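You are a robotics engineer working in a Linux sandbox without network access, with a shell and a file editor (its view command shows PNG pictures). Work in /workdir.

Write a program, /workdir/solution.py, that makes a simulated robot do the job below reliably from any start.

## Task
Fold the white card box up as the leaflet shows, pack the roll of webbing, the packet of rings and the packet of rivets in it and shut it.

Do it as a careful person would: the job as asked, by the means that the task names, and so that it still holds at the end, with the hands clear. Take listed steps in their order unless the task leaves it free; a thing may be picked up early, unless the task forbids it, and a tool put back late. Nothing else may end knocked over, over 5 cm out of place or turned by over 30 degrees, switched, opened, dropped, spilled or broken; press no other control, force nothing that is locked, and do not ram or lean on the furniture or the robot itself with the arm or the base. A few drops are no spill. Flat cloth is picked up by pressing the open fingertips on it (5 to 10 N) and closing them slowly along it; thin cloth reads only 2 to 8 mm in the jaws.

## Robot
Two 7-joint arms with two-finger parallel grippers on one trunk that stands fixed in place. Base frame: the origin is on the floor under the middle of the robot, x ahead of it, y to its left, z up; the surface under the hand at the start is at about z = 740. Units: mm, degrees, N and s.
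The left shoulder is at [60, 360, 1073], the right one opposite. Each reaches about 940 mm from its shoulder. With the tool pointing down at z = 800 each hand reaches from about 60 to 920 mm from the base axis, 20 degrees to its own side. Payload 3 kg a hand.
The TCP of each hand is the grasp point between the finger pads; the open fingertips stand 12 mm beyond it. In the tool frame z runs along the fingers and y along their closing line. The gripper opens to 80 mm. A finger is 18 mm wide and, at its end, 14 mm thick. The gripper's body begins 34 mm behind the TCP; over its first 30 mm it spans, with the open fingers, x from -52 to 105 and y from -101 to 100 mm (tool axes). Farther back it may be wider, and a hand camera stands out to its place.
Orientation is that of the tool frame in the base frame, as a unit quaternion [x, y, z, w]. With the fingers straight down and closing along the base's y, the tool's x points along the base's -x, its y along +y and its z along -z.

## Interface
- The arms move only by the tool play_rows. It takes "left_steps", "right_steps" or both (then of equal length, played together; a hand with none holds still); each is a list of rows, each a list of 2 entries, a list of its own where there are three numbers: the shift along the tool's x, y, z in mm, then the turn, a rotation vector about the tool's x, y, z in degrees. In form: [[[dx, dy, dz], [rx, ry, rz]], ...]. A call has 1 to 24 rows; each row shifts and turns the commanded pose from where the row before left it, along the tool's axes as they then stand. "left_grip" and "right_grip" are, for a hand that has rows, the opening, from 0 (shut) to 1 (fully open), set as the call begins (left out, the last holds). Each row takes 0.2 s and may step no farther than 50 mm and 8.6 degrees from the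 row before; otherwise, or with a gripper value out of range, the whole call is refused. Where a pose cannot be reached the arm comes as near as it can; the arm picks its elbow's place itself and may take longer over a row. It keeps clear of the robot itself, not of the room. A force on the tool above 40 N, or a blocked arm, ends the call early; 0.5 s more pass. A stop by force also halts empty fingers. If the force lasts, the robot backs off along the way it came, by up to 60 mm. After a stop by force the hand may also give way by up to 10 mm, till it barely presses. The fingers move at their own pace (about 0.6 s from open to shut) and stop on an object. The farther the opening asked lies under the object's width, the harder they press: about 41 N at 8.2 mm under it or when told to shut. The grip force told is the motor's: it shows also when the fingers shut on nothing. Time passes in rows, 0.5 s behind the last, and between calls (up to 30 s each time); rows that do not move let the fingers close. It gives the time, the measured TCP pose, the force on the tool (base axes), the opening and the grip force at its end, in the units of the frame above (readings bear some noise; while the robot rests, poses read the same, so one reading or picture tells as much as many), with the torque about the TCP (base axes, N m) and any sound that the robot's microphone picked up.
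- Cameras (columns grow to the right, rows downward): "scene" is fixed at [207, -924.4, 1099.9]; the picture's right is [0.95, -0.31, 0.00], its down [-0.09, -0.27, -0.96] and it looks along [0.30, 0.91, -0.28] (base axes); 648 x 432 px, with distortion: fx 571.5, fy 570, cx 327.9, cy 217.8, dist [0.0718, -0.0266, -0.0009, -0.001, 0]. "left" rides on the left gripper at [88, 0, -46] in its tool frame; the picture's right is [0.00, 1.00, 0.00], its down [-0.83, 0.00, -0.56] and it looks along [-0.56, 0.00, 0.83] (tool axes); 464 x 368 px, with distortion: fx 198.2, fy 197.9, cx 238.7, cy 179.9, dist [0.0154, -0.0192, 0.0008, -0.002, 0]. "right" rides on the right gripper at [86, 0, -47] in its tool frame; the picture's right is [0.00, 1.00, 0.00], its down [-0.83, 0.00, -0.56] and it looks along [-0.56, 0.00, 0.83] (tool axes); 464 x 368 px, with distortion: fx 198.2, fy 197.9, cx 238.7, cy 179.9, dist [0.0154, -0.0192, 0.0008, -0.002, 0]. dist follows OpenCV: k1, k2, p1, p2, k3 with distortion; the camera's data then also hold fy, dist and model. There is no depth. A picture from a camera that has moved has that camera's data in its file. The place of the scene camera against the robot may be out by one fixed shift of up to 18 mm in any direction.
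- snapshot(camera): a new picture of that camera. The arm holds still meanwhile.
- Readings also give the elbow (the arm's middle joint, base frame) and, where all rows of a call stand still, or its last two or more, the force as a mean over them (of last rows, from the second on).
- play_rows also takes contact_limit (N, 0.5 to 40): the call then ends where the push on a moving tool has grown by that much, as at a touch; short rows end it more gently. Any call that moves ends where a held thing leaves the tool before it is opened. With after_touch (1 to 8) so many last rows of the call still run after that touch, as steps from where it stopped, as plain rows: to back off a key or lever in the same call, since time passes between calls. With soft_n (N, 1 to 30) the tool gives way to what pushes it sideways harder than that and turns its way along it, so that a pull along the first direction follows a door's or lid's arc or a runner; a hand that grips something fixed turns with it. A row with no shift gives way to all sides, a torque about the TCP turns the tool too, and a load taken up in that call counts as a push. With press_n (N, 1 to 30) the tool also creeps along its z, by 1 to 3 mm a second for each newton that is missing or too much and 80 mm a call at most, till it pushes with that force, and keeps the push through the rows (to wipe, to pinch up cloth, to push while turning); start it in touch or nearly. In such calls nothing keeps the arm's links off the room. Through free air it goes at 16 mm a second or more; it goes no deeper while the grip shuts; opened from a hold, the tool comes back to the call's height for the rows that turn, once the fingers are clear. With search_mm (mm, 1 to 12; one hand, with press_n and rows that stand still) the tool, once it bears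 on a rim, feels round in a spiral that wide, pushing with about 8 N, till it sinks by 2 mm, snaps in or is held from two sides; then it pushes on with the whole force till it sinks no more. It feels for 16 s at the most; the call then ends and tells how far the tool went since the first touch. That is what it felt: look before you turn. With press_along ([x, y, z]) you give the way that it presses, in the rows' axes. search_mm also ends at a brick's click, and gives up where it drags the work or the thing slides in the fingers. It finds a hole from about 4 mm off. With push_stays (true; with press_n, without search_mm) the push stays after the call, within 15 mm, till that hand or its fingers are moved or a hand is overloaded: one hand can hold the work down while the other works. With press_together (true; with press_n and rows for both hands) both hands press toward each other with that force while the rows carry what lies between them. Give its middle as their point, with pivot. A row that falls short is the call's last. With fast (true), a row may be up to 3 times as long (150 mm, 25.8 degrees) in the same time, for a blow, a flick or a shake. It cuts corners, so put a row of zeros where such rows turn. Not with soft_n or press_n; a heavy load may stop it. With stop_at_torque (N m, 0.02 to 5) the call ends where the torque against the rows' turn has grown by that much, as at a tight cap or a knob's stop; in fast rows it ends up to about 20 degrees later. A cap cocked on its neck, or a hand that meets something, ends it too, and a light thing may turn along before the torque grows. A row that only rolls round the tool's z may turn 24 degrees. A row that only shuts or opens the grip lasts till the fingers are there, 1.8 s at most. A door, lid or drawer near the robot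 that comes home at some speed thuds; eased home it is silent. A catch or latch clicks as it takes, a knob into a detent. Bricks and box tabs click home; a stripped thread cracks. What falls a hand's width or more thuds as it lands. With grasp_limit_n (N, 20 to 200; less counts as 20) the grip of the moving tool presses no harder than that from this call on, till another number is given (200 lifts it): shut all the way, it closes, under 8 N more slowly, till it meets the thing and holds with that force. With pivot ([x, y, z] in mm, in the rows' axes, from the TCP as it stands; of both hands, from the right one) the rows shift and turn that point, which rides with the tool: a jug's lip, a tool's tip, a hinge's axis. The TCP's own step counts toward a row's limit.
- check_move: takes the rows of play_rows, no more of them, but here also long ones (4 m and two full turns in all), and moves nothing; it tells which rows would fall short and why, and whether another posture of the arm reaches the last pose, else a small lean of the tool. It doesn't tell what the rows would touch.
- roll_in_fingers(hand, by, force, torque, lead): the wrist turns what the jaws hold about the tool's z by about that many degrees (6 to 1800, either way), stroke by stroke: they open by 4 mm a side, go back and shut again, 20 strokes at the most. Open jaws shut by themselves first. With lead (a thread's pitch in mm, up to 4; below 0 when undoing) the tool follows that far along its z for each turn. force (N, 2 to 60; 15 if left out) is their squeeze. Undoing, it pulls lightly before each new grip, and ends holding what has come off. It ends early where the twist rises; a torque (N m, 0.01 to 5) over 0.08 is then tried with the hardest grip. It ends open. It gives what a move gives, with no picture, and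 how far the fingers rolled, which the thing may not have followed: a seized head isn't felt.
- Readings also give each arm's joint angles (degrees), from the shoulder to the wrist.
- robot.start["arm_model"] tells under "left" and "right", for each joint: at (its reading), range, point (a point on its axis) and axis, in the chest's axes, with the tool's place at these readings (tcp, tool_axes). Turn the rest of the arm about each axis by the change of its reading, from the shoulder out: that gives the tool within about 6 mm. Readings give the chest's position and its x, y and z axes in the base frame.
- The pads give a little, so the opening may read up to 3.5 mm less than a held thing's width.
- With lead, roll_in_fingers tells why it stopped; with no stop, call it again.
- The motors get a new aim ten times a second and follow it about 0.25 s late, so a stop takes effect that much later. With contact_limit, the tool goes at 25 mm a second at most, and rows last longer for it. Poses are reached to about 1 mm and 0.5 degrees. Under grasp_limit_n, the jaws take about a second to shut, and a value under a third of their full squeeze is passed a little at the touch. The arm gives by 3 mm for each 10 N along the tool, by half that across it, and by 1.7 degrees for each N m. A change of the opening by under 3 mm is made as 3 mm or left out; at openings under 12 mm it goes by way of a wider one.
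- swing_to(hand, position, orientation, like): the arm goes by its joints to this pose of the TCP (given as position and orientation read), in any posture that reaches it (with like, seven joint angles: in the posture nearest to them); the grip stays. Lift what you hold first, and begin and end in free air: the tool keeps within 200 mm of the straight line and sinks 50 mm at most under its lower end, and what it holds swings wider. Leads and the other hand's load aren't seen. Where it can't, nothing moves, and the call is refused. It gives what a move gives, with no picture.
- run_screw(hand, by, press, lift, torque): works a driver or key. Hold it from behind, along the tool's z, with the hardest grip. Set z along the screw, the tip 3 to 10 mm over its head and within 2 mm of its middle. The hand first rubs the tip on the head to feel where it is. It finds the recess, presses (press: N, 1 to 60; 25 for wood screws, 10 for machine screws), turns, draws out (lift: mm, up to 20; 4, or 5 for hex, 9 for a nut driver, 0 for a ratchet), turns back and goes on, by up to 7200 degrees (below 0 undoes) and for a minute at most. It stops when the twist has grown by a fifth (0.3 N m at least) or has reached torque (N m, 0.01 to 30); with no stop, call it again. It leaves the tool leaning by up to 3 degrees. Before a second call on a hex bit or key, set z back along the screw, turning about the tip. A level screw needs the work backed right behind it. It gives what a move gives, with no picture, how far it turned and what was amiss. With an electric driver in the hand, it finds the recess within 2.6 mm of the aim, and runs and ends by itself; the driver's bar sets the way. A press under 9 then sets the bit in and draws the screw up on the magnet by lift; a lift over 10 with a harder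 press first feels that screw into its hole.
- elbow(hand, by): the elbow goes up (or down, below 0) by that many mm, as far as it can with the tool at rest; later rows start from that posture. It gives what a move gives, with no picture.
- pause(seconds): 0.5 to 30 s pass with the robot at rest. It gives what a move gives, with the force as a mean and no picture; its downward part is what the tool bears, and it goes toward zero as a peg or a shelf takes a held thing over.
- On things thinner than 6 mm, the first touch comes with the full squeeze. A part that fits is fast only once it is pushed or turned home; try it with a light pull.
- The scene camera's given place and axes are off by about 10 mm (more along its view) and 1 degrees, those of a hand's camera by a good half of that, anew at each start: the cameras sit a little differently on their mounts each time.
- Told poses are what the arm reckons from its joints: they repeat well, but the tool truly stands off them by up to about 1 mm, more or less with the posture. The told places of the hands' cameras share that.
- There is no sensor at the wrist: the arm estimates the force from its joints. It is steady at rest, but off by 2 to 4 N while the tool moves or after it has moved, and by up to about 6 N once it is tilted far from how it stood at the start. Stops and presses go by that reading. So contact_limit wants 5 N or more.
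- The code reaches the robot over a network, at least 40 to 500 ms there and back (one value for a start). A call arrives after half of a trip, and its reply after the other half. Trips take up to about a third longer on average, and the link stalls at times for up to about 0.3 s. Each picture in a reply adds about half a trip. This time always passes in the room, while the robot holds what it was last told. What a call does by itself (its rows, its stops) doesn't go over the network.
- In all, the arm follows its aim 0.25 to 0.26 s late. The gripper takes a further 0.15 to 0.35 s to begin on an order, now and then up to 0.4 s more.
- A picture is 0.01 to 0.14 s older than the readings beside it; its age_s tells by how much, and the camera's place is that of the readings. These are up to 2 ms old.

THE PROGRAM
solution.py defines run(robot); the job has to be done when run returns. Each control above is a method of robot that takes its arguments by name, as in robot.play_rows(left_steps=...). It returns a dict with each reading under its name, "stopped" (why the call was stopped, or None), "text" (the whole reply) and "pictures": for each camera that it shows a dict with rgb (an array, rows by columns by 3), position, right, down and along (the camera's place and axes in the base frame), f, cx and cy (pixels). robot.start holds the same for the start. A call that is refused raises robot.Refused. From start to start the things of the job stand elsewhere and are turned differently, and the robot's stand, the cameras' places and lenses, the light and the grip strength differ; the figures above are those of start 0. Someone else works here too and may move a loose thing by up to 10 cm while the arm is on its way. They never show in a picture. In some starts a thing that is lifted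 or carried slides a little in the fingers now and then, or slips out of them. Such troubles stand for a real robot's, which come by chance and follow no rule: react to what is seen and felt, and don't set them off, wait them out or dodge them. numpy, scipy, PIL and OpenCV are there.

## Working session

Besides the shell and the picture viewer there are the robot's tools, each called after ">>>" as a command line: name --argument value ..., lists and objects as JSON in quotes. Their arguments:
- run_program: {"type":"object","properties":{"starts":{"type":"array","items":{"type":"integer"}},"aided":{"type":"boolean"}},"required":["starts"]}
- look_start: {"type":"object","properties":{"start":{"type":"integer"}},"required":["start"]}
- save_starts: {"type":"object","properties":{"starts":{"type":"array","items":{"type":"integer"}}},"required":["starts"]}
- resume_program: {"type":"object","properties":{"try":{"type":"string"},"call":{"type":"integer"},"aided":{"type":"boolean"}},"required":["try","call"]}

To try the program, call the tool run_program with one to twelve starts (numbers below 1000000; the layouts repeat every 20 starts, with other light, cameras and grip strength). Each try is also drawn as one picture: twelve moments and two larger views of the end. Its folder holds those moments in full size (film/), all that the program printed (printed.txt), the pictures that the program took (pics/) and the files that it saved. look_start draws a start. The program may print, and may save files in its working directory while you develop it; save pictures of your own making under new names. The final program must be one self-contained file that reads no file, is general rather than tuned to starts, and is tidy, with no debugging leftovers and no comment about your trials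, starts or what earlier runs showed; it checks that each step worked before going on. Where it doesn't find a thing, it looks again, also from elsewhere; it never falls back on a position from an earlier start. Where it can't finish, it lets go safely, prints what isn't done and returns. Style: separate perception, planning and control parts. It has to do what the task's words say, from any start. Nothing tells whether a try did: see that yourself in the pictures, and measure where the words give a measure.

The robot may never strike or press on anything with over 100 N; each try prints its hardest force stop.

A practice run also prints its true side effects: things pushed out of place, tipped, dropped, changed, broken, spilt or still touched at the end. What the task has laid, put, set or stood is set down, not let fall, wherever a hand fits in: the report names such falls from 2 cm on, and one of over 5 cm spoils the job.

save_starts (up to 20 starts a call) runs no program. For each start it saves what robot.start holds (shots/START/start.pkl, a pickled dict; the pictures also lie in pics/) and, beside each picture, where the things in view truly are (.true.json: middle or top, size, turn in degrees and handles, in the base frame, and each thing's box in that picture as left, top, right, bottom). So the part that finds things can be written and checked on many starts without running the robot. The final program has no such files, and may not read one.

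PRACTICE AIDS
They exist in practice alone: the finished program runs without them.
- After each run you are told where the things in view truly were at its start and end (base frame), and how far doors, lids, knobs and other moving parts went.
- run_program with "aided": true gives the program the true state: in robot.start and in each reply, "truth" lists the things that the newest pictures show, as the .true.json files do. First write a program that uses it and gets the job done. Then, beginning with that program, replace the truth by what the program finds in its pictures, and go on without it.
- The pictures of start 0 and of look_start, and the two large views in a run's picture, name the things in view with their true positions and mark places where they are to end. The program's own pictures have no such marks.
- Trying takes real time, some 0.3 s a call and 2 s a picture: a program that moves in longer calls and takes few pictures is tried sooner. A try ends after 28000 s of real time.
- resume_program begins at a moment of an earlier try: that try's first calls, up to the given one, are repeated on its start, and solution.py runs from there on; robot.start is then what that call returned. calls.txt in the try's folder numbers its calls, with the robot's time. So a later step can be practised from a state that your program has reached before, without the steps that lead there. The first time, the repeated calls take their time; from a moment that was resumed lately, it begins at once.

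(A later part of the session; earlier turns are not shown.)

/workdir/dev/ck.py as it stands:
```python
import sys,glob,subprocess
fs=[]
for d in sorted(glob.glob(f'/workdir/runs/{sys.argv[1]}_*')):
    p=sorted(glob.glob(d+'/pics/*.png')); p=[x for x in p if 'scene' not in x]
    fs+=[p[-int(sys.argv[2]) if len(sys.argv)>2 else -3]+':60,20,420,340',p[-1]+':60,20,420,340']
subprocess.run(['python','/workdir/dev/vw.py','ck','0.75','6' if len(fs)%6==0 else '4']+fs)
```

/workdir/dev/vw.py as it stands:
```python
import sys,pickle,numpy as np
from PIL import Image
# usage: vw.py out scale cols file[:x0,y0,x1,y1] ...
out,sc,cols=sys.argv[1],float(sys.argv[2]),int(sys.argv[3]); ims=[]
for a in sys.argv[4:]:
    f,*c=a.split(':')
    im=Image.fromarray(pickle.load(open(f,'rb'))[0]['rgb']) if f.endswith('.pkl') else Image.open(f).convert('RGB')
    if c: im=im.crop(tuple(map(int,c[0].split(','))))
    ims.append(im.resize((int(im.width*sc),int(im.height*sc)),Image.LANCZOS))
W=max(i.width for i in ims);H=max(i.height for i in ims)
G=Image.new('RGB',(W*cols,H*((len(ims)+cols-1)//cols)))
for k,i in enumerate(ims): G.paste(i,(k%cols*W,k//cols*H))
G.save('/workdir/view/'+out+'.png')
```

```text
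truly, at the end (base frame, mm): white card box inside top [510.0, 106.0, 743.0], turned -170.0 degrees; white card box wall top middle [495.0, 190.0, 793.0], turned to 87.8 degrees (shut 90.0, open 0.0); white card box front wall middle [494.0, 193.0, 767.0], turned to 89.4 degrees (shut 90.0, open 0.0); white card box inner wall middle [496.0, 186.0, 768.0], turned to 91.4 degrees (shut 90.0, open 0.0); white card box lid flap middle [496.0, 183.0, 765.0], turned to 87.4 degrees (shut 90.0, open 0.0); white card box lid middle [511.0, 103.0, 789.0], turned to 92.7 degrees (shut 90.0, open 0.0); white card box left side middle [600.0, 124.0, 767.0], turned to 89.5 degrees (shut 90.0, open 0.0); white card box left lid wing middle [596.0, 121.0, 769.0], turned to 88.0 degrees (shut 90.0, open 0.0); white card box right lid wing middle [426.0, 90.0, 769.0], turned to 94.8 degrees (shut 90.0, open 0.0); white card box right side middle [419.0, 92.0, 767.0], turned to 89.8 degrees (shut 90.0, open 0.0); white card box back wall middle [525.0, 23.0, 767.0], turned to 89.6 degrees (shut 90.0, open 0.0); suitcase wheel middle [550.0, -695.0, 746.0], turned -90.0 degrees; suitcase wheel middle [645.0, -695.0, 746.0], turned -90.0 degrees
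truly, parts that move: white card box left lid wing turns from 90 (shut) to 0 (open) degrees: 0 at the start, 0 to 166.1 on the way, 88 at the end; white card box lid flap turns from 90 (shut) to 0 (open) degrees: 0 at the start, 0 to 145.5 on the way, 87.4 at the end; white card box lid turns from 90 (shut) to 0 (open) degrees: 0 at the start, -0.7 to 92.7 on the way, 92.7 at the end; white card box right front ear turns from 90 (shut) to 0 (open) degrees: -0 at the start, -46.4 to 164.3 on the way, 89.6 at the end; white card box right side turns from 90 (shut) to 0 (open) degrees: 0 at the start, 0 to 153.4 on the way, 89.8 at the end; white card box front wall turns from 90 (shut) to 0 (open) degrees: -0 at the start, -0.1 to 90.5 on the way, 89.4 at the end; white card box wall top turns from 90 (shut) to 0 (open) degrees: -0 at the start, -0.4 to 89.5 on the way, 87.8 at the end; white card box left back ear turns from 90 (shut) to 0 (open) degrees: 0 at the start, -52.9 to 165 on the way, 89.6 at the end
The box is folded, packed and shut.

start 136: the program ran to its end; ended at 1209 s after 539 calls; force stops 0; side effects: none; picture: runs/130_start136/film.png
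truly, at the start (base frame, mm): white card box middle [429.0, -54.0, 741.0], turned -14.0 degrees; roll of webbing middle [289.0, -289.0, 750.0], turned 170.0 degrees; white card box inside top [429.0, -52.0, 743.0], turned -14.0 degrees; packet of rings middle [438.0, -355.0, 750.0], turned 63.0 degrees; packet of rivets middle [504.0, 378.0, 750.0], turned -41.0 degrees; white card box back wall middle [457.0, 55.0, 741.0], turned to -0.0 degrees (shut 90.0, open 0.0); white card box right back ear middle [570.0, 25.0, 741.0], turned to 0.0 degrees (shut 90.0, open 0.0); white card box lid middle [484.0, 159.0, 741.0], turned to 0.0 degrees (shut 90.0, open 0.0); white card box right lid wing middle [588.0, 135.0, 741.0], turned to 0.0 degrees (shut 90.0, open 0.0); leaflet middle [751.0, 107.0, 873.0], turned -77.0 degrees; white card box right side middle [543.0, -83.0, 741.0], turned to 0.0 degrees (shut 90.0, open 0.0); white card box left back ear middle [344.0, 84.0, 741.0], turned to 0.0 degrees (shut 90.0, open 0.0); white card box left lid wing middle [381.0, 188.0, 741.0], turned to 0.0 degrees (shut 90.0, open 0.0); white card box inner wall middle [387.0, -218.0, 741.0], turned to -0.0 degrees (shut 90.0, open 0.0); white card box lid flap middle [509.0, 258.0, 741.0], turned to 0.0 degrees (shut 90.0, open 0.0); white card box right front ear middle [514.0, -192.0, 741.0], turned to -0.0 degrees (shut 90.0, open 0.0)
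truly, at the end (base frame, mm): white card box middle [429.0, -106.0, 741.0], turned -10.0 degrees; roll of webbing middle [389.0, -110.0, 753.0], turned 131.0 degrees; white card box inside top [429.0, -105.0, 743.0], turned -10.0 degrees; packet of rings middle [439.0, -56.0, 753.0], turned -10.0 degrees; packet of rivets middle [464.0, -135.0, 753.0], turned -10.0 degrees; white card box wall top middle [414.0, -189.0, 793.0], turned to 87.1 degrees (shut 90.0, open 0.0); white card box front wall middle [414.0, -192.0, 767.0], turned to 89.4 degrees (shut 90.0, open 0.0); white card box inner wall middle [415.0, -185.0, 768.0], turned to 92.1 degrees (shut 90.0, open 0.0); white card box left front ear middle [353.0, -178.0, 767.0], turned to 89.6 degrees (shut 90.0, open 0.0); white card box right side middle [519.0, -122.0, 767.0], turned to 89.5 degrees (shut 90.0, open 0.0); white card box right lid wing middle [516.0, -118.0, 769.0], turned to 88.0 degrees (shut 90.0, open 0.0); white card box lid middle [430.0, -101.0, 789.0], turned to 92.9 degrees (shut 90.0, open 0.0); suitcase wheel middle [450.0, -645.0, 746.0], turned -90.0 degrees; white card box left side middle [339.0, -90.0, 767.0], turned to 90.3 degrees (shut 90.0, open 0.0); suitcase wheel middle [545.0, -645.0, 746.0], turned -90.0 degrees; white card box right back ear middle [505.0, -35.0, 767.0], turned to 89.6 degrees (shut 90.0, open 0.0)
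truly, parts that move: white card box back wall turns from 90 (shut) to 0 (open) degrees: -0 at the start, -0 to 90.5 on the way, 89.4 at the end; white card box right back ear turns from 90 (shut) to 0 (open) degrees: 0 at the start, -53.4 to 163.5 on the way, 89.6 at the end; white card box lid turns from 90 (shut) to 0 (open) degrees: 0 at the start, -0.7 to 92.9 on the way, 92.9 at the end; white card box right lid wing turns from 90 (shut) to 0 (open) degrees: 0 at the start, 0 to 166.9 on the way, 88 at the end; white card box right side turns from 90 (shut) to 0 (open) degrees: 0 at the start, 0 to 153.2 on the way, 89.5 at the end; white card box left back ear turns from 90 (shut) to 0 (open) degrees: 0 at the start, -48.1 to 165.2 on the way, 87 at the end; white card box left lid wing turns from 90 (shut) to 0 (open) degrees: 0 at the start, 0 to 170.3 on the way, 95.4 at the end; white card box inner wall turns from 90 (shut) to 0 (open) degrees: -0 at the start, -0 to 132.5 on the way, 92.1 at the end
The box is folded, packed and shut.

start 137: the program ran to its end; ended at 1259 s after 525 calls; force stops 0; side effects: none; picture: runs/130_start137/film.png
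truly, at the start (base frame, mm): white card box middle [567.0, 88.0, 741.0], turned 20.0 degrees; roll of webbing middle [618.0, -357.0, 750.0], turned -73.0 degrees; white card box inside top [566.0, 89.0, 743.0], turned 20.0 degrees; packet of rings middle [523.0, -222.0, 750.0], turned -58.0 degrees; packet of rivets middle [713.0, 370.0, 750.0], turned 100.0 degrees; white card box lid middle [491.0, 293.0, 741.0], turned to 0.0 degrees (shut 90.0, open 0.0); white card box left lid wing middle [389.0, 260.0, 741.0], turned to 0.0 degrees (shut 90.0, open 0.0); white card box back wall middle [528.0, 193.0, 741.0], turned to -0.0 degrees (shut 90.0, open 0.0); white card box left back ear middle [418.0, 152.0, 741.0], turned to 0.0 degrees (shut 90.0, open 0.0); white card box inner wall middle [625.0, -71.0, 741.0], turned to -0.0 degrees (shut 90.0, open 0.0); white card box lid flap middle [455.0, 390.0, 741.0], turned to 0.0 degrees (shut 90.0, open 0.0); white card box right lid wing middle [590.0, 333.0, 741.0], turned to 0.0 degrees (shut 90.0, open 0.0); white card box wall top middle [615.0, -45.0, 741.0], turned to -0.0 degrees (shut 90.0, open 0.0); white card box right back ear middle [638.0, 233.0, 741.0], turned to 0.0 degrees (shut 90.0, open 0.0); white card box front wall middle [605.0, -18.0, 741.0], turned to -0.0 degrees (shut 90.0, open 0.0); white card box left side middle [457.0, 47.0, 741.0], turned to 0.0 degrees (shut 90.0, open 0.0)
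truly, at the end (base frame, mm): white card box middle [494.0, -109.0, 741.0], turned -11.0 degrees; roll of webbing middle [452.0, -109.0, 753.0], turned -114.0 degrees; white card box inside top [495.0, -107.0, 743.0], turned -11.0 degrees; packet of rings middle [503.0, -57.0, 753.0], turned -12.0 degrees; packet of rivets middle [528.0, -138.0, 753.0], turned 169.0 degrees; white card box wall top middle [478.0, -191.0, 793.0], turned to 86.8 degrees (shut 90.0, open 0.0); white card box front wall middle [477.0, -194.0, 767.0], turned to 89.4 degrees (shut 90.0, open 0.0); white card box inner wall middle [478.0, -187.0, 768.0], turned to 92.4 degrees (shut 90.0, open 0.0); suitcase wheel middle [550.0, -545.0, 746.0], turned -90.0 degrees; axle pin middle [460.0, -570.0, 766.0], turned -90.0 degrees; white card box lid middle [495.0, -104.0, 789.0], turned to 92.2 degrees (shut 90.0, open 0.0); white card box right side middle [584.0, -127.0, 767.0], turned to 89.5 degrees (shut 90.0, open 0.0); white card box right lid wing middle [581.0, -124.0, 769.0], turned to 88.0 degrees (shut 90.0, open 0.0); suitcase wheel middle [645.0, -545.0, 746.0], turned -90.0 degrees; white card box left lid wing middle [409.0, -89.0, 769.0], turned to 88.0 degrees (shut 90.0, open 0.0); white card box left side middle [405.0, -91.0, 767.0], turned to 90.1 degrees (shut 90.0, open 0.0)
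truly, parts that move: white card box lid turns from 90 (shut) to 0 (open) degrees: 0 at the start, -0.9 to 92.2 on the way, 92.2 at the end; white card box left lid wing turns from 90 (shut) to 0 (open) degrees: 0 at the start, -0.1 to 166 on the way, 88 at the end; white card box back wall turns from 90 (shut) to 0 (open) degrees: -0 at the start, -0.1 to 90.5 on the way, 90.1 at the end; white card box left back ear turns from 90 (shut) to 0 (open) degrees: 0 at the start, -54.2 to 163.8 on the way, 89.7 at the end; white card box inner wall turns from 90 (shut) to 0 (open) degrees: -0 at the start, -0 to 122.7 on the way, 92.4 at the end; white card box lid flap turns from 90 (shut) to 0 (open) degrees: 0 at the start, 0 to 145.5 on the way, 88 at the end; white card box right lid wing turns from 90 (shut) to 0 (open) degrees: 0 at the start, 0 to 165.2 on the way, 88 at the end; white card box wall top turns from 90 (shut) to 0 (open) degrees: -0 at the start, -0.4 to 89 on the way, 86.8 at the end
packing the packet of rivets: stopped in row 19 (left hand): the held thing left the tool; the commanded pose is now the measured one
The box is folded, packed and shut.

start 138: the program ran to its end; ended at 1138 s after 536 calls; force stops 0; side effects: none; picture: runs/130_start138/film.png
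truly, at the start (base frame, mm): white card box middle [443.0, -159.0, 741.0], turned 2.0 degrees; roll of webbing middle [356.0, -500.0, 750.0], turned -35.0 degrees; white card box inside top [443.0, -157.0, 743.0], turned 2.0 degrees; packet of rings middle [678.0, -362.0, 750.0], turned -160.0 degrees; packet of rivets middle [409.0, 236.0, 750.0], turned -166.0 degrees; leaflet middle [782.0, 10.0, 873.0], turned -89.0 degrees; white card box right back ear middle [555.0, -42.0, 741.0], turned to 0.0 degrees (shut 90.0, open 0.0); white card box inner wall middle [450.0, -328.0, 741.0], turned to -0.0 degrees (shut 90.0, open 0.0); white card box right lid wing middle [541.0, 68.0, 741.0], turned to 0.0 degrees (shut 90.0, open 0.0); white card box wall top middle [449.0, -300.0, 741.0], turned to -0.0 degrees (shut 90.0, open 0.0); white card box left front ear middle [330.0, -276.0, 741.0], turned to -0.0 degrees (shut 90.0, open 0.0); white card box front wall middle [447.0, -271.0, 741.0], turned to -0.0 degrees (shut 90.0, open 0.0); white card box right side middle [560.0, -154.0, 741.0], turned to 0.0 degrees (shut 90.0, open 0.0); white card box right front ear middle [564.0, -266.0, 741.0], turned to -0.0 degrees (shut 90.0, open 0.0); white card box back wall middle [438.0, -46.0, 741.0], turned to -0.0 degrees (shut 90.0, open 0.0); white card box lid middle [434.0, 61.0, 741.0], turned to 0.0 degrees (shut 90.0, open 0.0)
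truly, at the end (base frame, mm): white card box middle [489.0, -108.0, 741.0], turned -10.0 degrees; roll of webbing middle [446.0, -109.0, 753.0], turned -75.0 degrees; white card box inside top [489.0, -106.0, 743.0], turned -10.0 degrees; packet of rings middle [498.0, -55.0, 753.0], turned 170.0 degrees; packet of rivets middle [523.0, -137.0, 753.0], turned 170.0 degrees; white card box wall top middle [474.0, -190.0, 793.0], turned to 86.7 degrees (shut 90.0, open 0.0); white card box front wall middle [473.0, -194.0, 767.0], turned to 89.4 degrees (shut 90.0, open 0.0); white card box lid flap middle [475.0, -182.0, 773.0], turned to 87.7 degrees (shut 90.0, open 0.0); white card box inner wall middle [475.0, -187.0, 768.0], turned to 92.5 degrees (shut 90.0, open 0.0); white card box left front ear middle [413.0, -179.0, 767.0], turned to 89.6 degrees (shut 90.0, open 0.0); white card box lid middle [490.0, -101.0, 793.0], turned to 91.8 degrees (shut 90.0, open 0.0); white card box right lid wing middle [576.0, -120.0, 774.0], turned to 87.9 degrees (shut 90.0, open 0.0); white card box right side middle [579.0, -124.0, 767.0], turned to 89.5 degrees (shut 90.0, open 0.0); white card box left lid wing middle [403.0, -89.0, 774.0], turned to 88.1 degrees (shut 90.0, open 0.0); white card box left side middle [399.0, -92.0, 767.0], turned to 90.3 degrees (shut 90.0, open 0.0); white card box right back ear middle [566.0, -37.0, 767.0], turned to 89.4 degrees (shut 90.0, open 0.0)
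truly, parts that move: white card box right back ear turns from 90 (shut) to 0 (open) degrees: 0 at the start, -52.9 to 164.7 on the way, 89.4 at the end; white card box inner wall turns from 90 (shut) to 0 (open) degrees: -0 at the start, -0 to 128.8 on the way, 92.5 at the end; white card box right lid wing turns from 90 (shut) to 0 (open) degrees: 0 at the start, 0 to 165.3 on the way, 87.9 at the end; white card box wall top turns from 90 (shut) to 0 (open) degrees: -0 at the start, -0.5 to 88.7 on the way, 86.7 at the end; white card box left front ear turns from 90 (shut) to 0 (open) degrees: -0 at the start, -45.5 to 163.8 on the way, 89.6 at the end; white card box front wall turns from 90 (shut) to 0 (open) degrees: -0 at the start, -0.1 to 90.5 on the way, 89.4 at the end; white card box right side turns from 90 (shut) to 0 (open) degrees: 0 at the start, 0 to 153.1 on the way, 89.5 at the end; white card box right front ear turns from 90 (shut) to 0 (open) degrees: -0 at the start, -46.8 to 165.3 on the way, 89.6 at the end
packing the packet of rivets: stopped in row 9 (left hand): the held thing left the tool; the commanded pose is now the measured one
The box is folded, packed and shut.

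start 139: the program ran to its end; ended at 1487 s after 617 calls; force stops 2, the hardest at 40 N; side effects: none; picture: runs/130_start139/film.png
truly, at the start (base frame, mm): white card box middle [678.0, -32.0, 741.0], turned 24.0 degrees; roll of webbing middle [613.0, -278.0, 750.0], turned 178.0 degrees; white card box inside top [677.0, -30.0, 743.0], turned 24.0 degrees; packet of rings middle [663.0, -436.0, 750.0], turned -146.0 degrees; packet of rivets middle [634.0, 392.0, 750.0], turned -47.0 degrees; white card box lid middle [589.0, 169.0, 741.0], turned to -0.0 degrees (shut 90.0, open 0.0); white card box right lid wing middle [685.0, 215.0, 741.0], turned to 0.0 degrees (shut 90.0, open 0.0); white card box back wall middle [632.0, 71.0, 741.0], turned to -0.0 degrees (shut 90.0, open 0.0); white card box right back ear middle [740.0, 118.0, 741.0], turned to 0.0 degrees (shut 90.0, open 0.0); white card box lid flap middle [548.0, 262.0, 741.0], turned to -0.0 degrees (shut 90.0, open 0.0); white card box left lid wing middle [490.0, 128.0, 741.0], turned to 0.0 degrees (shut 90.0, open 0.0); white card box left front ear middle [616.0, -182.0, 741.0], turned to -0.0 degrees (shut 90.0, open 0.0); white card box left back ear middle [526.0, 23.0, 741.0], turned to 0.0 degrees (shut 90.0, open 0.0); white card box right side middle [785.0, 15.0, 741.0], turned to 0.0 degrees (shut 90.0, open 0.0); white card box left side middle [571.0, -79.0, 741.0], turned to 0.0 degrees (shut 90.0, open 0.0); white card box inner wall middle [746.0, -187.0, 741.0], turned to -0.0 degrees (shut 90.0, open 0.0)
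truly, at the end (base frame, mm): white card box middle [655.0, -72.0, 741.0], turned -10.0 degrees; roll of webbing middle [613.0, -72.0, 753.0], turned 139.0 degrees; white card box inside top [656.0, -70.0, 743.0], turned -10.0 degrees; packet of rings middle [664.0, -19.0, 753.0], turned 170.0 degrees; packet of rivets middle [689.0, -100.0, 753.0], turned -10.0 degrees; white card box wall top middle [640.0, -154.0, 793.0], turned to 87.1 degrees (shut 90.0, open 0.0); white card box front wall middle [640.0, -158.0, 767.0], turned to 89.4 degrees (shut 90.0, open 0.0); white card box inner wall middle [641.0, -151.0, 768.0], turned to 92.1 degrees (shut 90.0, open 0.0); white card box lid flap middle [642.0, -146.0, 770.0], turned to 86.9 degrees (shut 90.0, open 0.0); white card box left side middle [565.0, -56.0, 767.0], turned to 90.2 degrees (shut 90.0, open 0.0); white card box left lid wing middle [572.0, -53.0, 772.0], turned to 95.6 degrees (shut 90.0, open 0.0); white card box lid middle [656.0, -65.0, 792.0], turned to 92.8 degrees (shut 90.0, open 0.0); white card box left back ear middle [608.0, 21.0, 767.0], turned to 89.5 degrees (shut 90.0, open 0.0); white card box right lid wing middle [742.0, -84.0, 772.0], turned to 88.0 degrees (shut 90.0, open 0.0); white card box right side middle [745.0, -88.0, 767.0], turned to 89.6 degrees (shut 90.0, open 0.0); axle pin middle [610.0, -720.0, 766.0], turned -90.0 degrees
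truly, parts that move: white card box lid turns from 90 (shut) to 0 (open) degrees: -0 at the start, -0.8 to 92.9 on the way, 92.8 at the end; white card box right lid wing turns from 90 (shut) to 0 (open) degrees: 0 at the start, 0 to 166.2 on the way, 88 at the end; white card box back wall turns from 90 (shut) to 0 (open) degrees: -0 at the start, -0.1 to 90.5 on the way, 87.6 at the end; white card box right back ear turns from 90 (shut) to 0 (open) degrees: 0 at the start, -51.6 to 165.7 on the way, 89.6 at the end; white card box lid flap turns from 90 (shut) to 0 (open) degrees: -0 at the start, -0 to 143.9 on the way, 86.9 at the end; white card box left lid wing turns from 90 (shut) to 0 (open) degrees: 0 at the start, 0 to 169.1 on the way, 95.6 at the end; white card box left front ear turns from 90 (shut) to 0 (open) degrees: -0 at the start, -47.4 to 164 on the way, 89.6 at the end; white card box left back ear turns from 90 (shut) to 0 (open) degrees: 0 at the start, -53.3 to 162.7 on the way, 89.5 at the end
folding the near side: the near side slipped off the finger
folding the near side: the near side slipped off the finger
The box is folded, packed and shut.
```

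```bash
cd /workdir && python dev/ck.py 130 3 && ls runs/130_start139 && cat runs/130_start139/printed.txt && grep -n -i "stop" runs/130_start13[3479]/calls.txt runs/130_start138/calls.txt | grep -v -i "touch" | cut -c1-260 | head -40
```

```text
calls.txt
film
film.png
pics
printed.txt
solution.py
folding the near side: the near side slipped off the finger
folding the near side: the near side slipped off the finger
The box is folded, packed and shut.
```

View /workdir/view/ck.png

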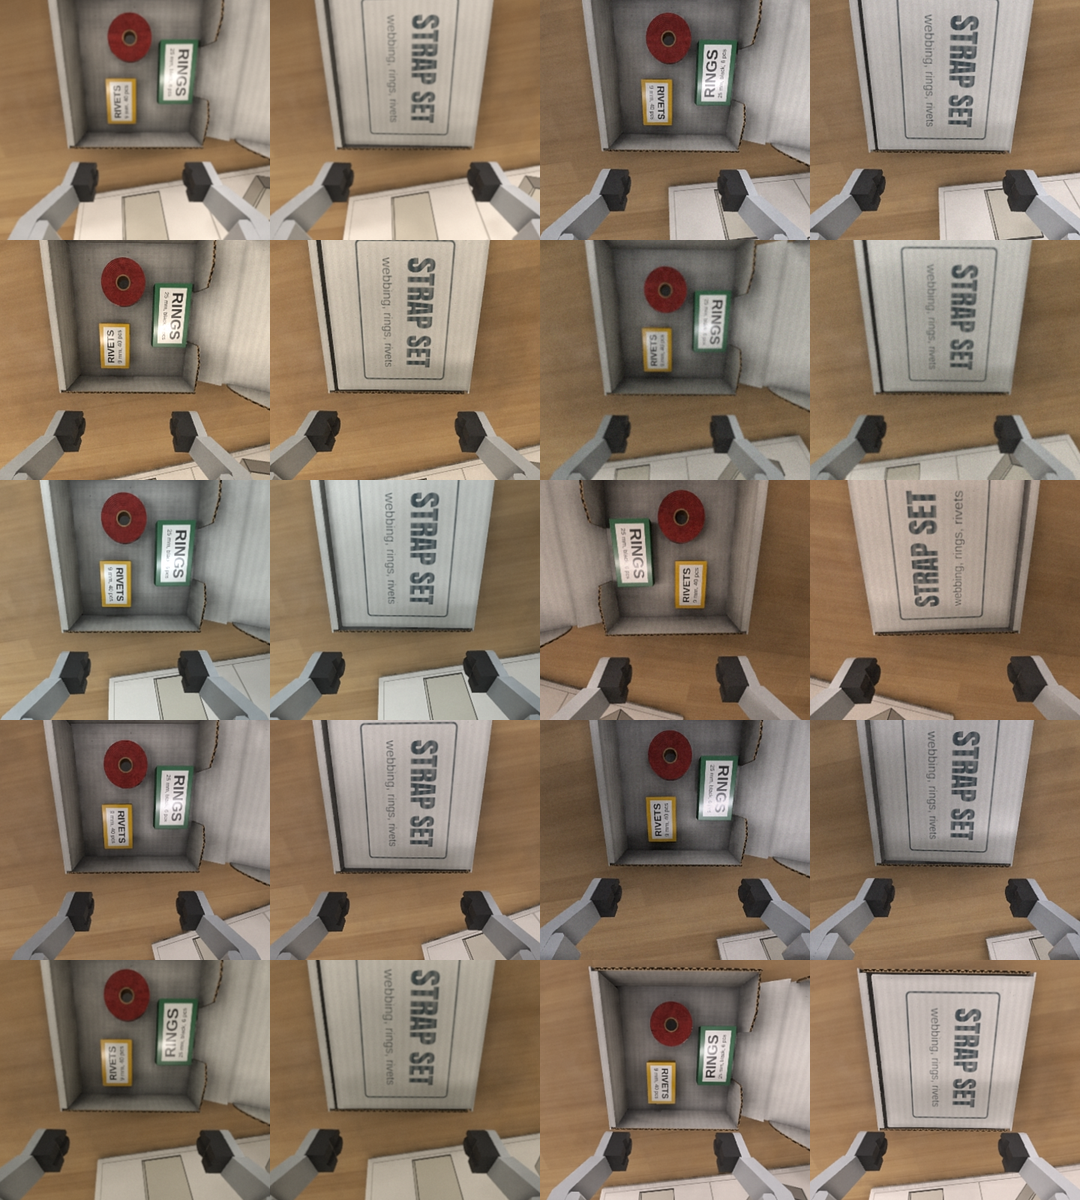

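```bash
cd /workdir && head -5 runs/130_start139/calls.txt | cut -c1-300; ls src; grep -n "slipped off the finger" -r src | head
```

```text
1 0.9 s swing_to
2 2.0 s swing_to
3 4.4 s play_rows
4 4.8 s snapshot
5 5.4 s snapshot
a_base.py
b_model.py
c_percept.py
d_plan.py
e_control.py
f_job.py
g_run.py
src/f_job.py:410:            raise Trouble(f"the {crease.name} slipped off the finger")
```

View /workdir/runs/130_start139/film.png

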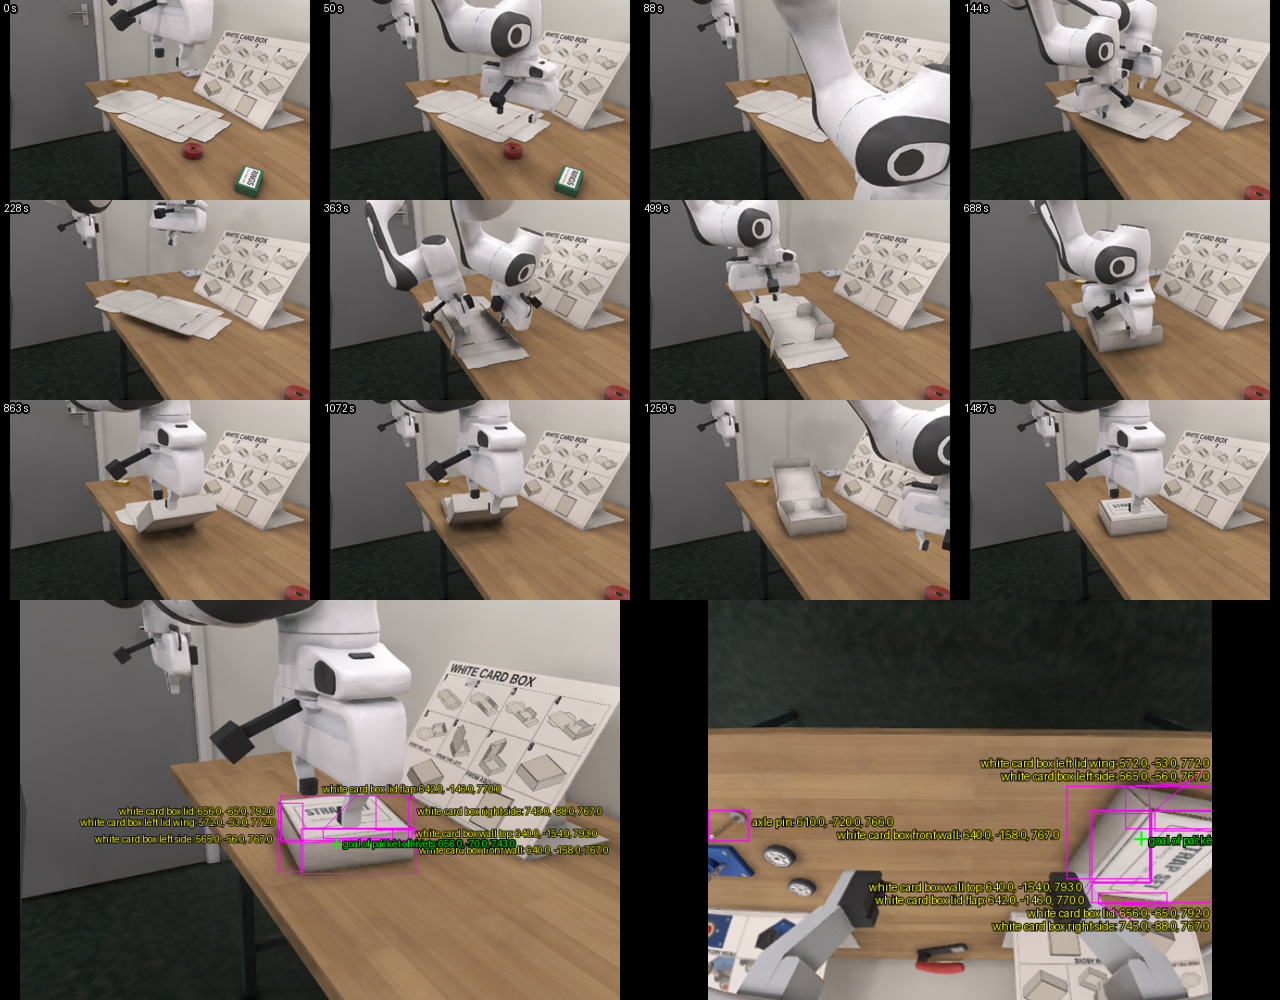

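```bash
cd /workdir && sed -n 1,140p src/f_job.py
```

```text
# ======================================================================================
# The job
# ======================================================================================

def succeeds(what, action):
    try:
        action()
    except Trouble as trouble:
        print(f"{what}: {trouble}")
        return False
    return True


class Job:
    def __init__(self, robot):
        self.rig = Rig(robot)
        self.box = None
        self.site = None
        self.stations = {}
        self.doubted = None
        self.is_shut = False
        self.places = {}
        self.packed = set()

    def persist(self, what, done, act, recover, tries=4):
        """Act, draw back and look, till the looks tell that it is done."""
        for _ in range(tries):
            if done():
                return
            if not succeeds(what, act) or not done():
                if not any(succeeds(what, recover) for _ in range(3)):
                    break
        if not done():
            raise GiveUp(f"no success in {what}")

    # ---- looking

    def survey_views(self, x):
        rig = self.rig
        goals = {hand: Frame().pose([x, 300 * outward(hand), 380], 180, (12, 0)) for hand in HANDS}
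        rig.play({hand: [at_height(rig.aim[hand], max(rig.aim[hand][2], 300)), goals[hand]] for hand in HANDS},
                 {hand: WIDE_OPEN for hand in HANDS})
        return [rig.look(hand) for hand in HANDS]

    def survey(self):
        """Find the blank, learn how the cameras sit from views all round it, and map the table."""
        rig = self.rig
        for hand in HANDS:
            rig.fix_aim(hand)
            rig.mounts[hand][:] = 0
        views = []
        for x in SURVEY_XS:
            views += self.survey_views(x)
            box = find_blank(views) if len(views) > 2 else None
            if box:
                break
        else:
            raise Trouble("the flat box is not to be seen")
        if abs(box.frame.yaw) > 90:
            rig.mirror_frame()
            for view in views:
                view.mirror()
            box = Box(Frame(box.frame.x, -box.frame.y, wrap(180 - box.frame.yaw)))

        middle = np.clip(box.frame.to_work([0, 70]), [400, -120], [600, 120])
        for hand in HANDS:
            rig.move(other(hand), [away_pose(other(hand))])
            for turn in (90, 0) if hand == LEFT else (270, 360):
                ahead = np.array([cos(turn), sin(turn)]) * (0 if turn % 180 == 0 else 50)
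                rig.move(hand, [view_pose(middle + ahead, turn, 290)])
                views.append(rig.look(hand))
            rig.move(hand, [away_pose(hand)])
        box, agreed = fit_box(views, box, mounts=list(rig.mounts.values()), reaches=(12, 7, 3, 2))
        if agreed < 0.6:
            raise Trouble("the pictures of the flat box disagree")
        self.box = box
        self.note_goods(views)
        self.site = Site(views, box, list(self.places.values()))
        self.stations = choose_stations(self.site)

    def find_work(self):
        self.persist("finding the flat box", lambda: self.site is not None, self.survey, lambda: None, tries=3)

    def note_goods(self, views):
        for goods in GOODS:
            seen = [s for s in (find_goods(view, goods) for view in views) if s]
            if seen:
                self.places[goods] = min(seen, key=lambda s: s.misfit)

    def search(self, goods):
        """Look into the box and over the table for a thing whose place is not known."""
        if goods not in self.places:
            self.note_goods([self.view_from_above(0, CLOSE_VIEW_HEIGHT)])
        for x in SURVEY_XS:
            if goods not in self.places:
                self.stand_back()
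                self.note_goods(self.survey_views(x))
        if goods not in self.places:
            raise Trouble(f"the {goods.name} is not to be seen")

    def rest(self, hand):
        rig = self.rig
        if hand in rig.inexact or not np.allclose(rig.aim[hand], rest_pose(hand)):
            try:
                rig.lift_off(hand)
                rig.travel(hand, rest_pose(hand))
            except Stopped as stop:
                if "robot's body" in str(stop):
                    rig.unfold(hand)
                raise
            rig.straighten(hand)

    def stand_back(self):
        """The hand that is at work and farthest out goes first."""
        for hand in sorted(HANDS, key=lambda hand: (self.rig.aim[hand][2] > AWAY_HEIGHT, -self.rig.aim[hand][0])):
            self.rest(hand)

    def withdraw(self):
        """Leave with the hands clear of the work."""
        if self.stations:
            any(succeeds("drawing the hands back", self.stand_back) for _ in range(3))

    def view_from_above(self, y, height=VIEW_HEIGHT):
        rig, frame = self.rig, self.box.frame
        place = frame.to_work([-10, y])
        hand = LEFT if place[1] > 0 else RIGHT
        self.stand_back()
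        rig.travel(hand, view_pose(np.minimum(place, [620, 1e3]), 180 + frame.yaw, height), height=height)
        return rig.look(hand)

    def inspect(self, y=0.0, unknowns=()):
        """See where the box lies and how the given creases stand; if need be from elsewhere.  A tipped tray may have rocked back."""
        if self.box.tipped and ROCKER_STATES not in unknowns:
            unknowns = [ROCKER_STATES, *unknowns]
        for shift, height in ((0, VIEW_HEIGHT), (110, VIEW_HEIGHT + 70), (-110, VIEW_HEIGHT + 70)):
            view = self.view_from_above(y + shift, height)
            box = track_box(view, self.box, unknowns)
            if box:
```

```bash
cd /workdir && sed -n 300,520p src/f_job.py; cat src/g_run.py
```

```text
    def pack(self, goods):
        def berth(hand, sighting):
            return self.box.frame.pose(goods.berth.origin + [0, 0, CARD + grasp_height(sighting.goods)], 180)

        def put_in():
            self.transfer(goods, berth, self.confirm_box)
            self.packed.add(goods)

        self.persist(f"packing the {goods.name}", lambda: self.is_packed(goods), put_in, self.inspect, tries=8)

    def check_packing(self):
        """A last look into the box before the lid hides what is in it."""
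        self.places.clear()
        for goods in GOODS:
            self.search(goods)
            self.pack(goods)

    # ---- the blank

    def push(self, goal):
        rig, push = self.rig, Push(self.box.frame, goal)
        self.clear_ground(push.places(), [push.fingers()])
        self.approach(push.hand, push.pose(-10, 0), WIDE_OPEN)
        rig.travel(push.hand, push.pose(-10, 6))
        z = rig.skim(push.hand, lambda height: push.pose(-10, height), 0.0, 1.4)
        self.box = Box(push.places()[-1])
        rig.move(push.hand, [push.pose(np.linalg.norm(push.shift), z)], mm=6)
        rig.move(push.hand, [push.pose(np.linalg.norm(push.shift) - 5, z + 8)])

    def draw_in_blank(self):
        goal = choose_first_place(self.site, self.box.frame)
        note('first place', goal)
        self.persist("pushing the flat box within reach", lambda: self.box.frame.distance(goal) < 18,
                     lambda: self.push(goal), lambda: self.inspect(60), tries=6)
        self.clear_ground([self.box.frame])

    @contextmanager
    def holding_wall(self, hand, grip):
        """Take the box by its near side wall, and back out along the fingers afterwards."""
        rig = self.rig
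        self.approach(hand, backed(grip, 82), 44)
        try:
            rig.move(hand, [grip], mm=20)
            with rig.pinching(hand, "side wall", 45, 44):
                fine('held')
                yield
        finally:
            fine('free')
            rig.move(hand, [backed(rig.aim[hand], 45)], mm=15)

    def drag(self, place):
        frames, tilt = plan_slide(self.site, self.box.frame, place), self.box.angle("base")
        hand = RIGHT if self.box.loose else hand_for(Frame(y=frames[0].y + frames[-1].y))
        grips = [wall_grip(frame, tilt) if self.box.loose else middle_grip(hand, frame) for frame in frames]
        with self.holding_wall(hand, grips[0]):
            self.box = replace(self.box, frame=place)
            self.rig.move(hand, [shifted(grip, [0, 0, 1.5]) for grip in grips] + grips[-1:], mm=8, degrees=2)

    def slide(self, place):
        self.clear_ground(plan_slide(self.site, self.box.frame, place))
        self.drag(place)

    def settle(self, place):
        def placed():
            frame = self.box.frame
            return frame.distance(place) < 15 and abs(frame.yaw - place.yaw) < 4

        self.persist("sliding the box into place", placed, lambda: self.slide(place), self.inspect)
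        self.clear_ground([self.box.frame])

    # ---- folding

    def take_stand(self, crease, pose, gap):
        """One hand holds the card, the other comes to a pose; the one that the other's forearm passes over goes first."""
        if crease.holder.elbow_drop:
            self.approach(crease.hand, pose, gap)
            self.rig.travel(crease.hand, pose, gap)
            self.rig.bear_down(other(crease.hand), crease.holder, self.box.frame)
        else:
            self.hold(other(crease.hand), crease.holder)
            self.rig.travel(crease.hand, pose, gap)

    def bite(self, crease, angle):
        """Feel for the flat panel's top and edge, and lift it by that edge.  Gives its hinge as felt."""
        rig, hand, depth = self.rig, crease.hand, crease.depth
        above = 8 + depth * sin(max(angle, 0))
        hinge = self.box.frame.carry(crease.hinge)

        def pose(reach, z):
            return bite_pose(crease, hinge, reach, z)

        self.take_stand(crease, pose(depth - 18, above), 0)
        rig.work(hand, [pose(depth - 18, 0.3)], mm=2)
        hinge = replace(hinge, z=rig.lowest_tip(hand) - CARD + 0.2)
        if abs(hinge.z) > 2.2:
            raise Trouble(f"the {crease.name} does not lie where it was seen")
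        rig.move(hand, [pose(depth - 18, above), pose(depth + 4, above), pose(depth + 4, 2.4)], mm=10)
        z = rig.skim(hand, lambda height: pose(depth + 3, height), hinge.z, 0.9)
        rig.work(hand, [pose(depth - BITE, (z + 0.8) / 2)], mm=1.5)
        resisted = (rig.lag(hand) @ hinge.axes)[0]
        note(f'bite {crease.name} dz {hinge.z:.2f} z {z:.1f} then {rig.lowest_tip(hand) - hinge.z:.1f} resisted {resisted:.1f}')
        if not 1.5 < resisted < BITE + 3:
            raise Trouble(f"the fingers did not meet the edge of the {crease.name}")
        hinge = hinge.carry(Frame(resisted - BITE + BITE_GIVE))
        arc, away = plan_bite(crease, hinge)
        rig.move(hand, arc)
        left = rig.lag(hand) @ hinge.axes @ [cos(crease.bite_to), 0, sin(crease.bite_to)]
        note(f'   left {left:.1f}')
        rig.work(hand, away, mm=10)
        if left < 1.5:
            raise Trouble(f"the {crease.name} slipped off the finger")
        return hinge

    def stroke(self, crease, peak):
        rig, hand, angle = self.rig, crease.hand, self.box.angle(crease.name)
        hinge = self.bite(crease, angle) if angle < BITE_BELOW else self.box.frame.carry(crease.hinge)
        way_in, over, way_out = plan_stroke(crease, hinge, angle, peak)
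        if angle >= BITE_BELOW:
            self.take_stand(crease, way_in[0], 0)
        rig.move(hand, way_in)
        rig.work(hand, over)
        peek('peak')
        rig.wait(crease.dwell)
        rig.work(hand, way_out)

    def fold(self, crease, prepare=None):
        name, least = crease.name, crease.least
        peaks = []

        def act():
            if prepare:
                prepare()
            angle = self.box.angle(name)
            peak = min(peaks[-1] + least + 2 - angle, 172) if peaks and angle > least - 15 else crease.peak
            self.stroke(crease, peak)
            peaks.append(peak)

        ears = family([name])[1:]
        guesses = [{name: a, **{ear: min(0, 150 - 2 * a) for ear in ears}} for a in range(0, 104, 3)]
        self.persist(f"folding the {name}", lambda: self.box.angle(name) >= least, act,
                     lambda: self.inspect_crease(crease, guesses), tries=5)

    def fold_first_side(self):
        self.fold(first_crease(self.box.frame))

    def sweep_ear(self, sign, end):
        rig, hand = self.rig, EAR_HAND[end]
        self.hold(other(hand), EAR_HOLDER[end])
        way_in, sweep = plan_ear(self.box.frame, sign, end)
        rig.travel(hand, way_in[0], WIDE_OPEN)
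        rig.move(hand, way_in[1:])
        rig.work(hand, sweep, mm=25)

    def fold_ear(self, sign, end):
        name = ear_name(sign, end)
        unknowns = [[{part(sign, "side"): a} for a in range(66, 94, 3)], [{name: a} for a in range(-32, 112, 4)]]
        self.persist(f"turning the {name} in", lambda: self.box.angle(name) >= EAR_REST,
                     lambda: self.sweep_ear(sign, end), lambda: self.inspect(0, unknowns))

    def pinch_walls(self, roll):
        """With the palm lightly on the rim, bring the tabs over their slots by the lightest pinch that does it."""
        rig = self.rig
        for pinch in (8, 7, 6, 5):
            rig.work(RIGHT, [rig.aim[RIGHT]] * 3, 15)
            rig.work(RIGHT, [roll.astride(0)], mm=4)
            rig.work(RIGHT, [roll.astride(2), *[roll.astride(4)] * 8], pinch)
            fine(f'pinch {pinch}')
            roll.centre(rig.lag(RIGHT))
            if rig.gap(RIGHT) < DOUBLE_WALL + 0.2:
                break
        return pinch

    def press_rim(self, roll, pinch):
        """The palm presses the tabs home.  The pads that guide the walls also brake them, so the jaws ease and shut by turns."""
        rig, depth = self.rig, 9.0
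        rig.work(RIGHT, [roll.astride(depth)], mm=1)
        for force in (24, 27, 29, 31):
            while rig.load(RIGHT) < force and depth < 20 and not self.latched():
                depth += np.clip((force - rig.load(RIGHT)) / 2.8, 0.6, 2)
                rig.work(RIGHT, [roll.astride(depth)], mm=0.7)
            fine('latch pre')
            rig.work(RIGHT, [roll.astride(depth, 1.5)] * 6 + [roll.astride(depth + 1, 1.5)] * 6, pinch + 3.1)
            fine('latch open')
            if self.latched():
                self.seat_tabs(roll, depth)
                break
            rig.work(RIGHT, [roll.astride(depth)] * 6, pinch)
            fine('latch shut')
        rig.work(RIGHT, [roll.astride(3)], mm=3)

    def seat_tabs(self, roll, depth):
        """The tabs click a millimetre or two before they are right down."""
        self.rig.work(RIGHT, [self.rig.aim[RIGHT]] * 5, 16)
        for more in (1.5, 2.5, 3.5, 4.5):
            self.rig.work(RIGHT, [roll.astride(depth + more, 1.5)] * 4)
            if self.rig.load(RIGHT) > 27:
                break
        fine('seated')

    def latched(self):
        return self.rig.clicks >= 2

    def latch(self, roll, caught):
        for pose, gap in roll.pinching(caught):
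            self.rig.work(RIGHT, [(self.rig.aim[RIGHT] + pose) / 2, pose, pose], gap)
        fine('pinched')
        if not DOUBLE_WALL - 2 < self.rig.gap(RIGHT) < 2.5 * DOUBLE_WALL:
            raise Trouble("the walls are not between the fingers")
        for _ in range(3):
            self.press_rim(roll, self.pinch_walls(roll))
            if self.latched():
                return
        raise Trouble("the tabs do not click home")

    def front_stands(self):
        return self.box.angle("front wall") > 80 and self.box.angle("rim") > 35

    def follow(self, way, gap):
        """Come down beside the front wall, then work it."""
        self.rig.move(RIGHT, way[:1], gap)
        self.rig.move(RIGHT, way[1:2])


def steps(job):
    """The job in order.  Before each step the box is brought to the place for that work, unless it lies there."""
    def at(station, action, *arguments):
        return lambda: (job.settle(job.stations[station]), action(*arguments))

    return [
        ("finding the box", job.find_work),
        ("drawing the box within reach", job.draw_in_blank),
        ("folding the near side", job.fold_first_side),
        ("folding the far side", at(FAR_TRAY_WORK, job.fold, FAR_SIDE)),
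        *((f"turning the {ear_name(sign, end)} in", at(station, job.fold_ear, sign, end))
          for sign, station in ((FAR, FAR_TRAY_WORK), (NEAR, NEAR_WORK)) for end in (FRONT, BACK)),
        ("locking the front wall", at(NEAR_WORK, job.fold_front)),
        ("raising the back wall", job.raise_back_wall),
        *((f"folding the {crease.name}", partial(job.fold_on_lid, crease, station))
          for crease, station in ((FAR_WING, FAR_WING_WORK), (NEAR_WING, NEAR_WORK), (FLAP, NEAR_WORK))),
        ("setting the tray down", at(PACKING, job.set_tray_down)),
        *((f"packing the {goods.name}", at(PACKING, job.pack, goods)) for goods in GOODS),
        ("checking the packing", job.check_packing),
        ("shutting the lid", at(PACKING, job.shut)),
    ]


def run(robot):
    job = Job(robot)
    plan = steps(job)
    for number, (_, action) in enumerate(plan):
        try:
            action()
        except (GiveUp, Trouble) as failure:
            print(f"Gave up: {failure}.  Not done: {', '.join(name for name, _ in plan[number:])}.")
            break
    else:
        print("The box is folded, packed and shut.")
    job.withdraw()
```

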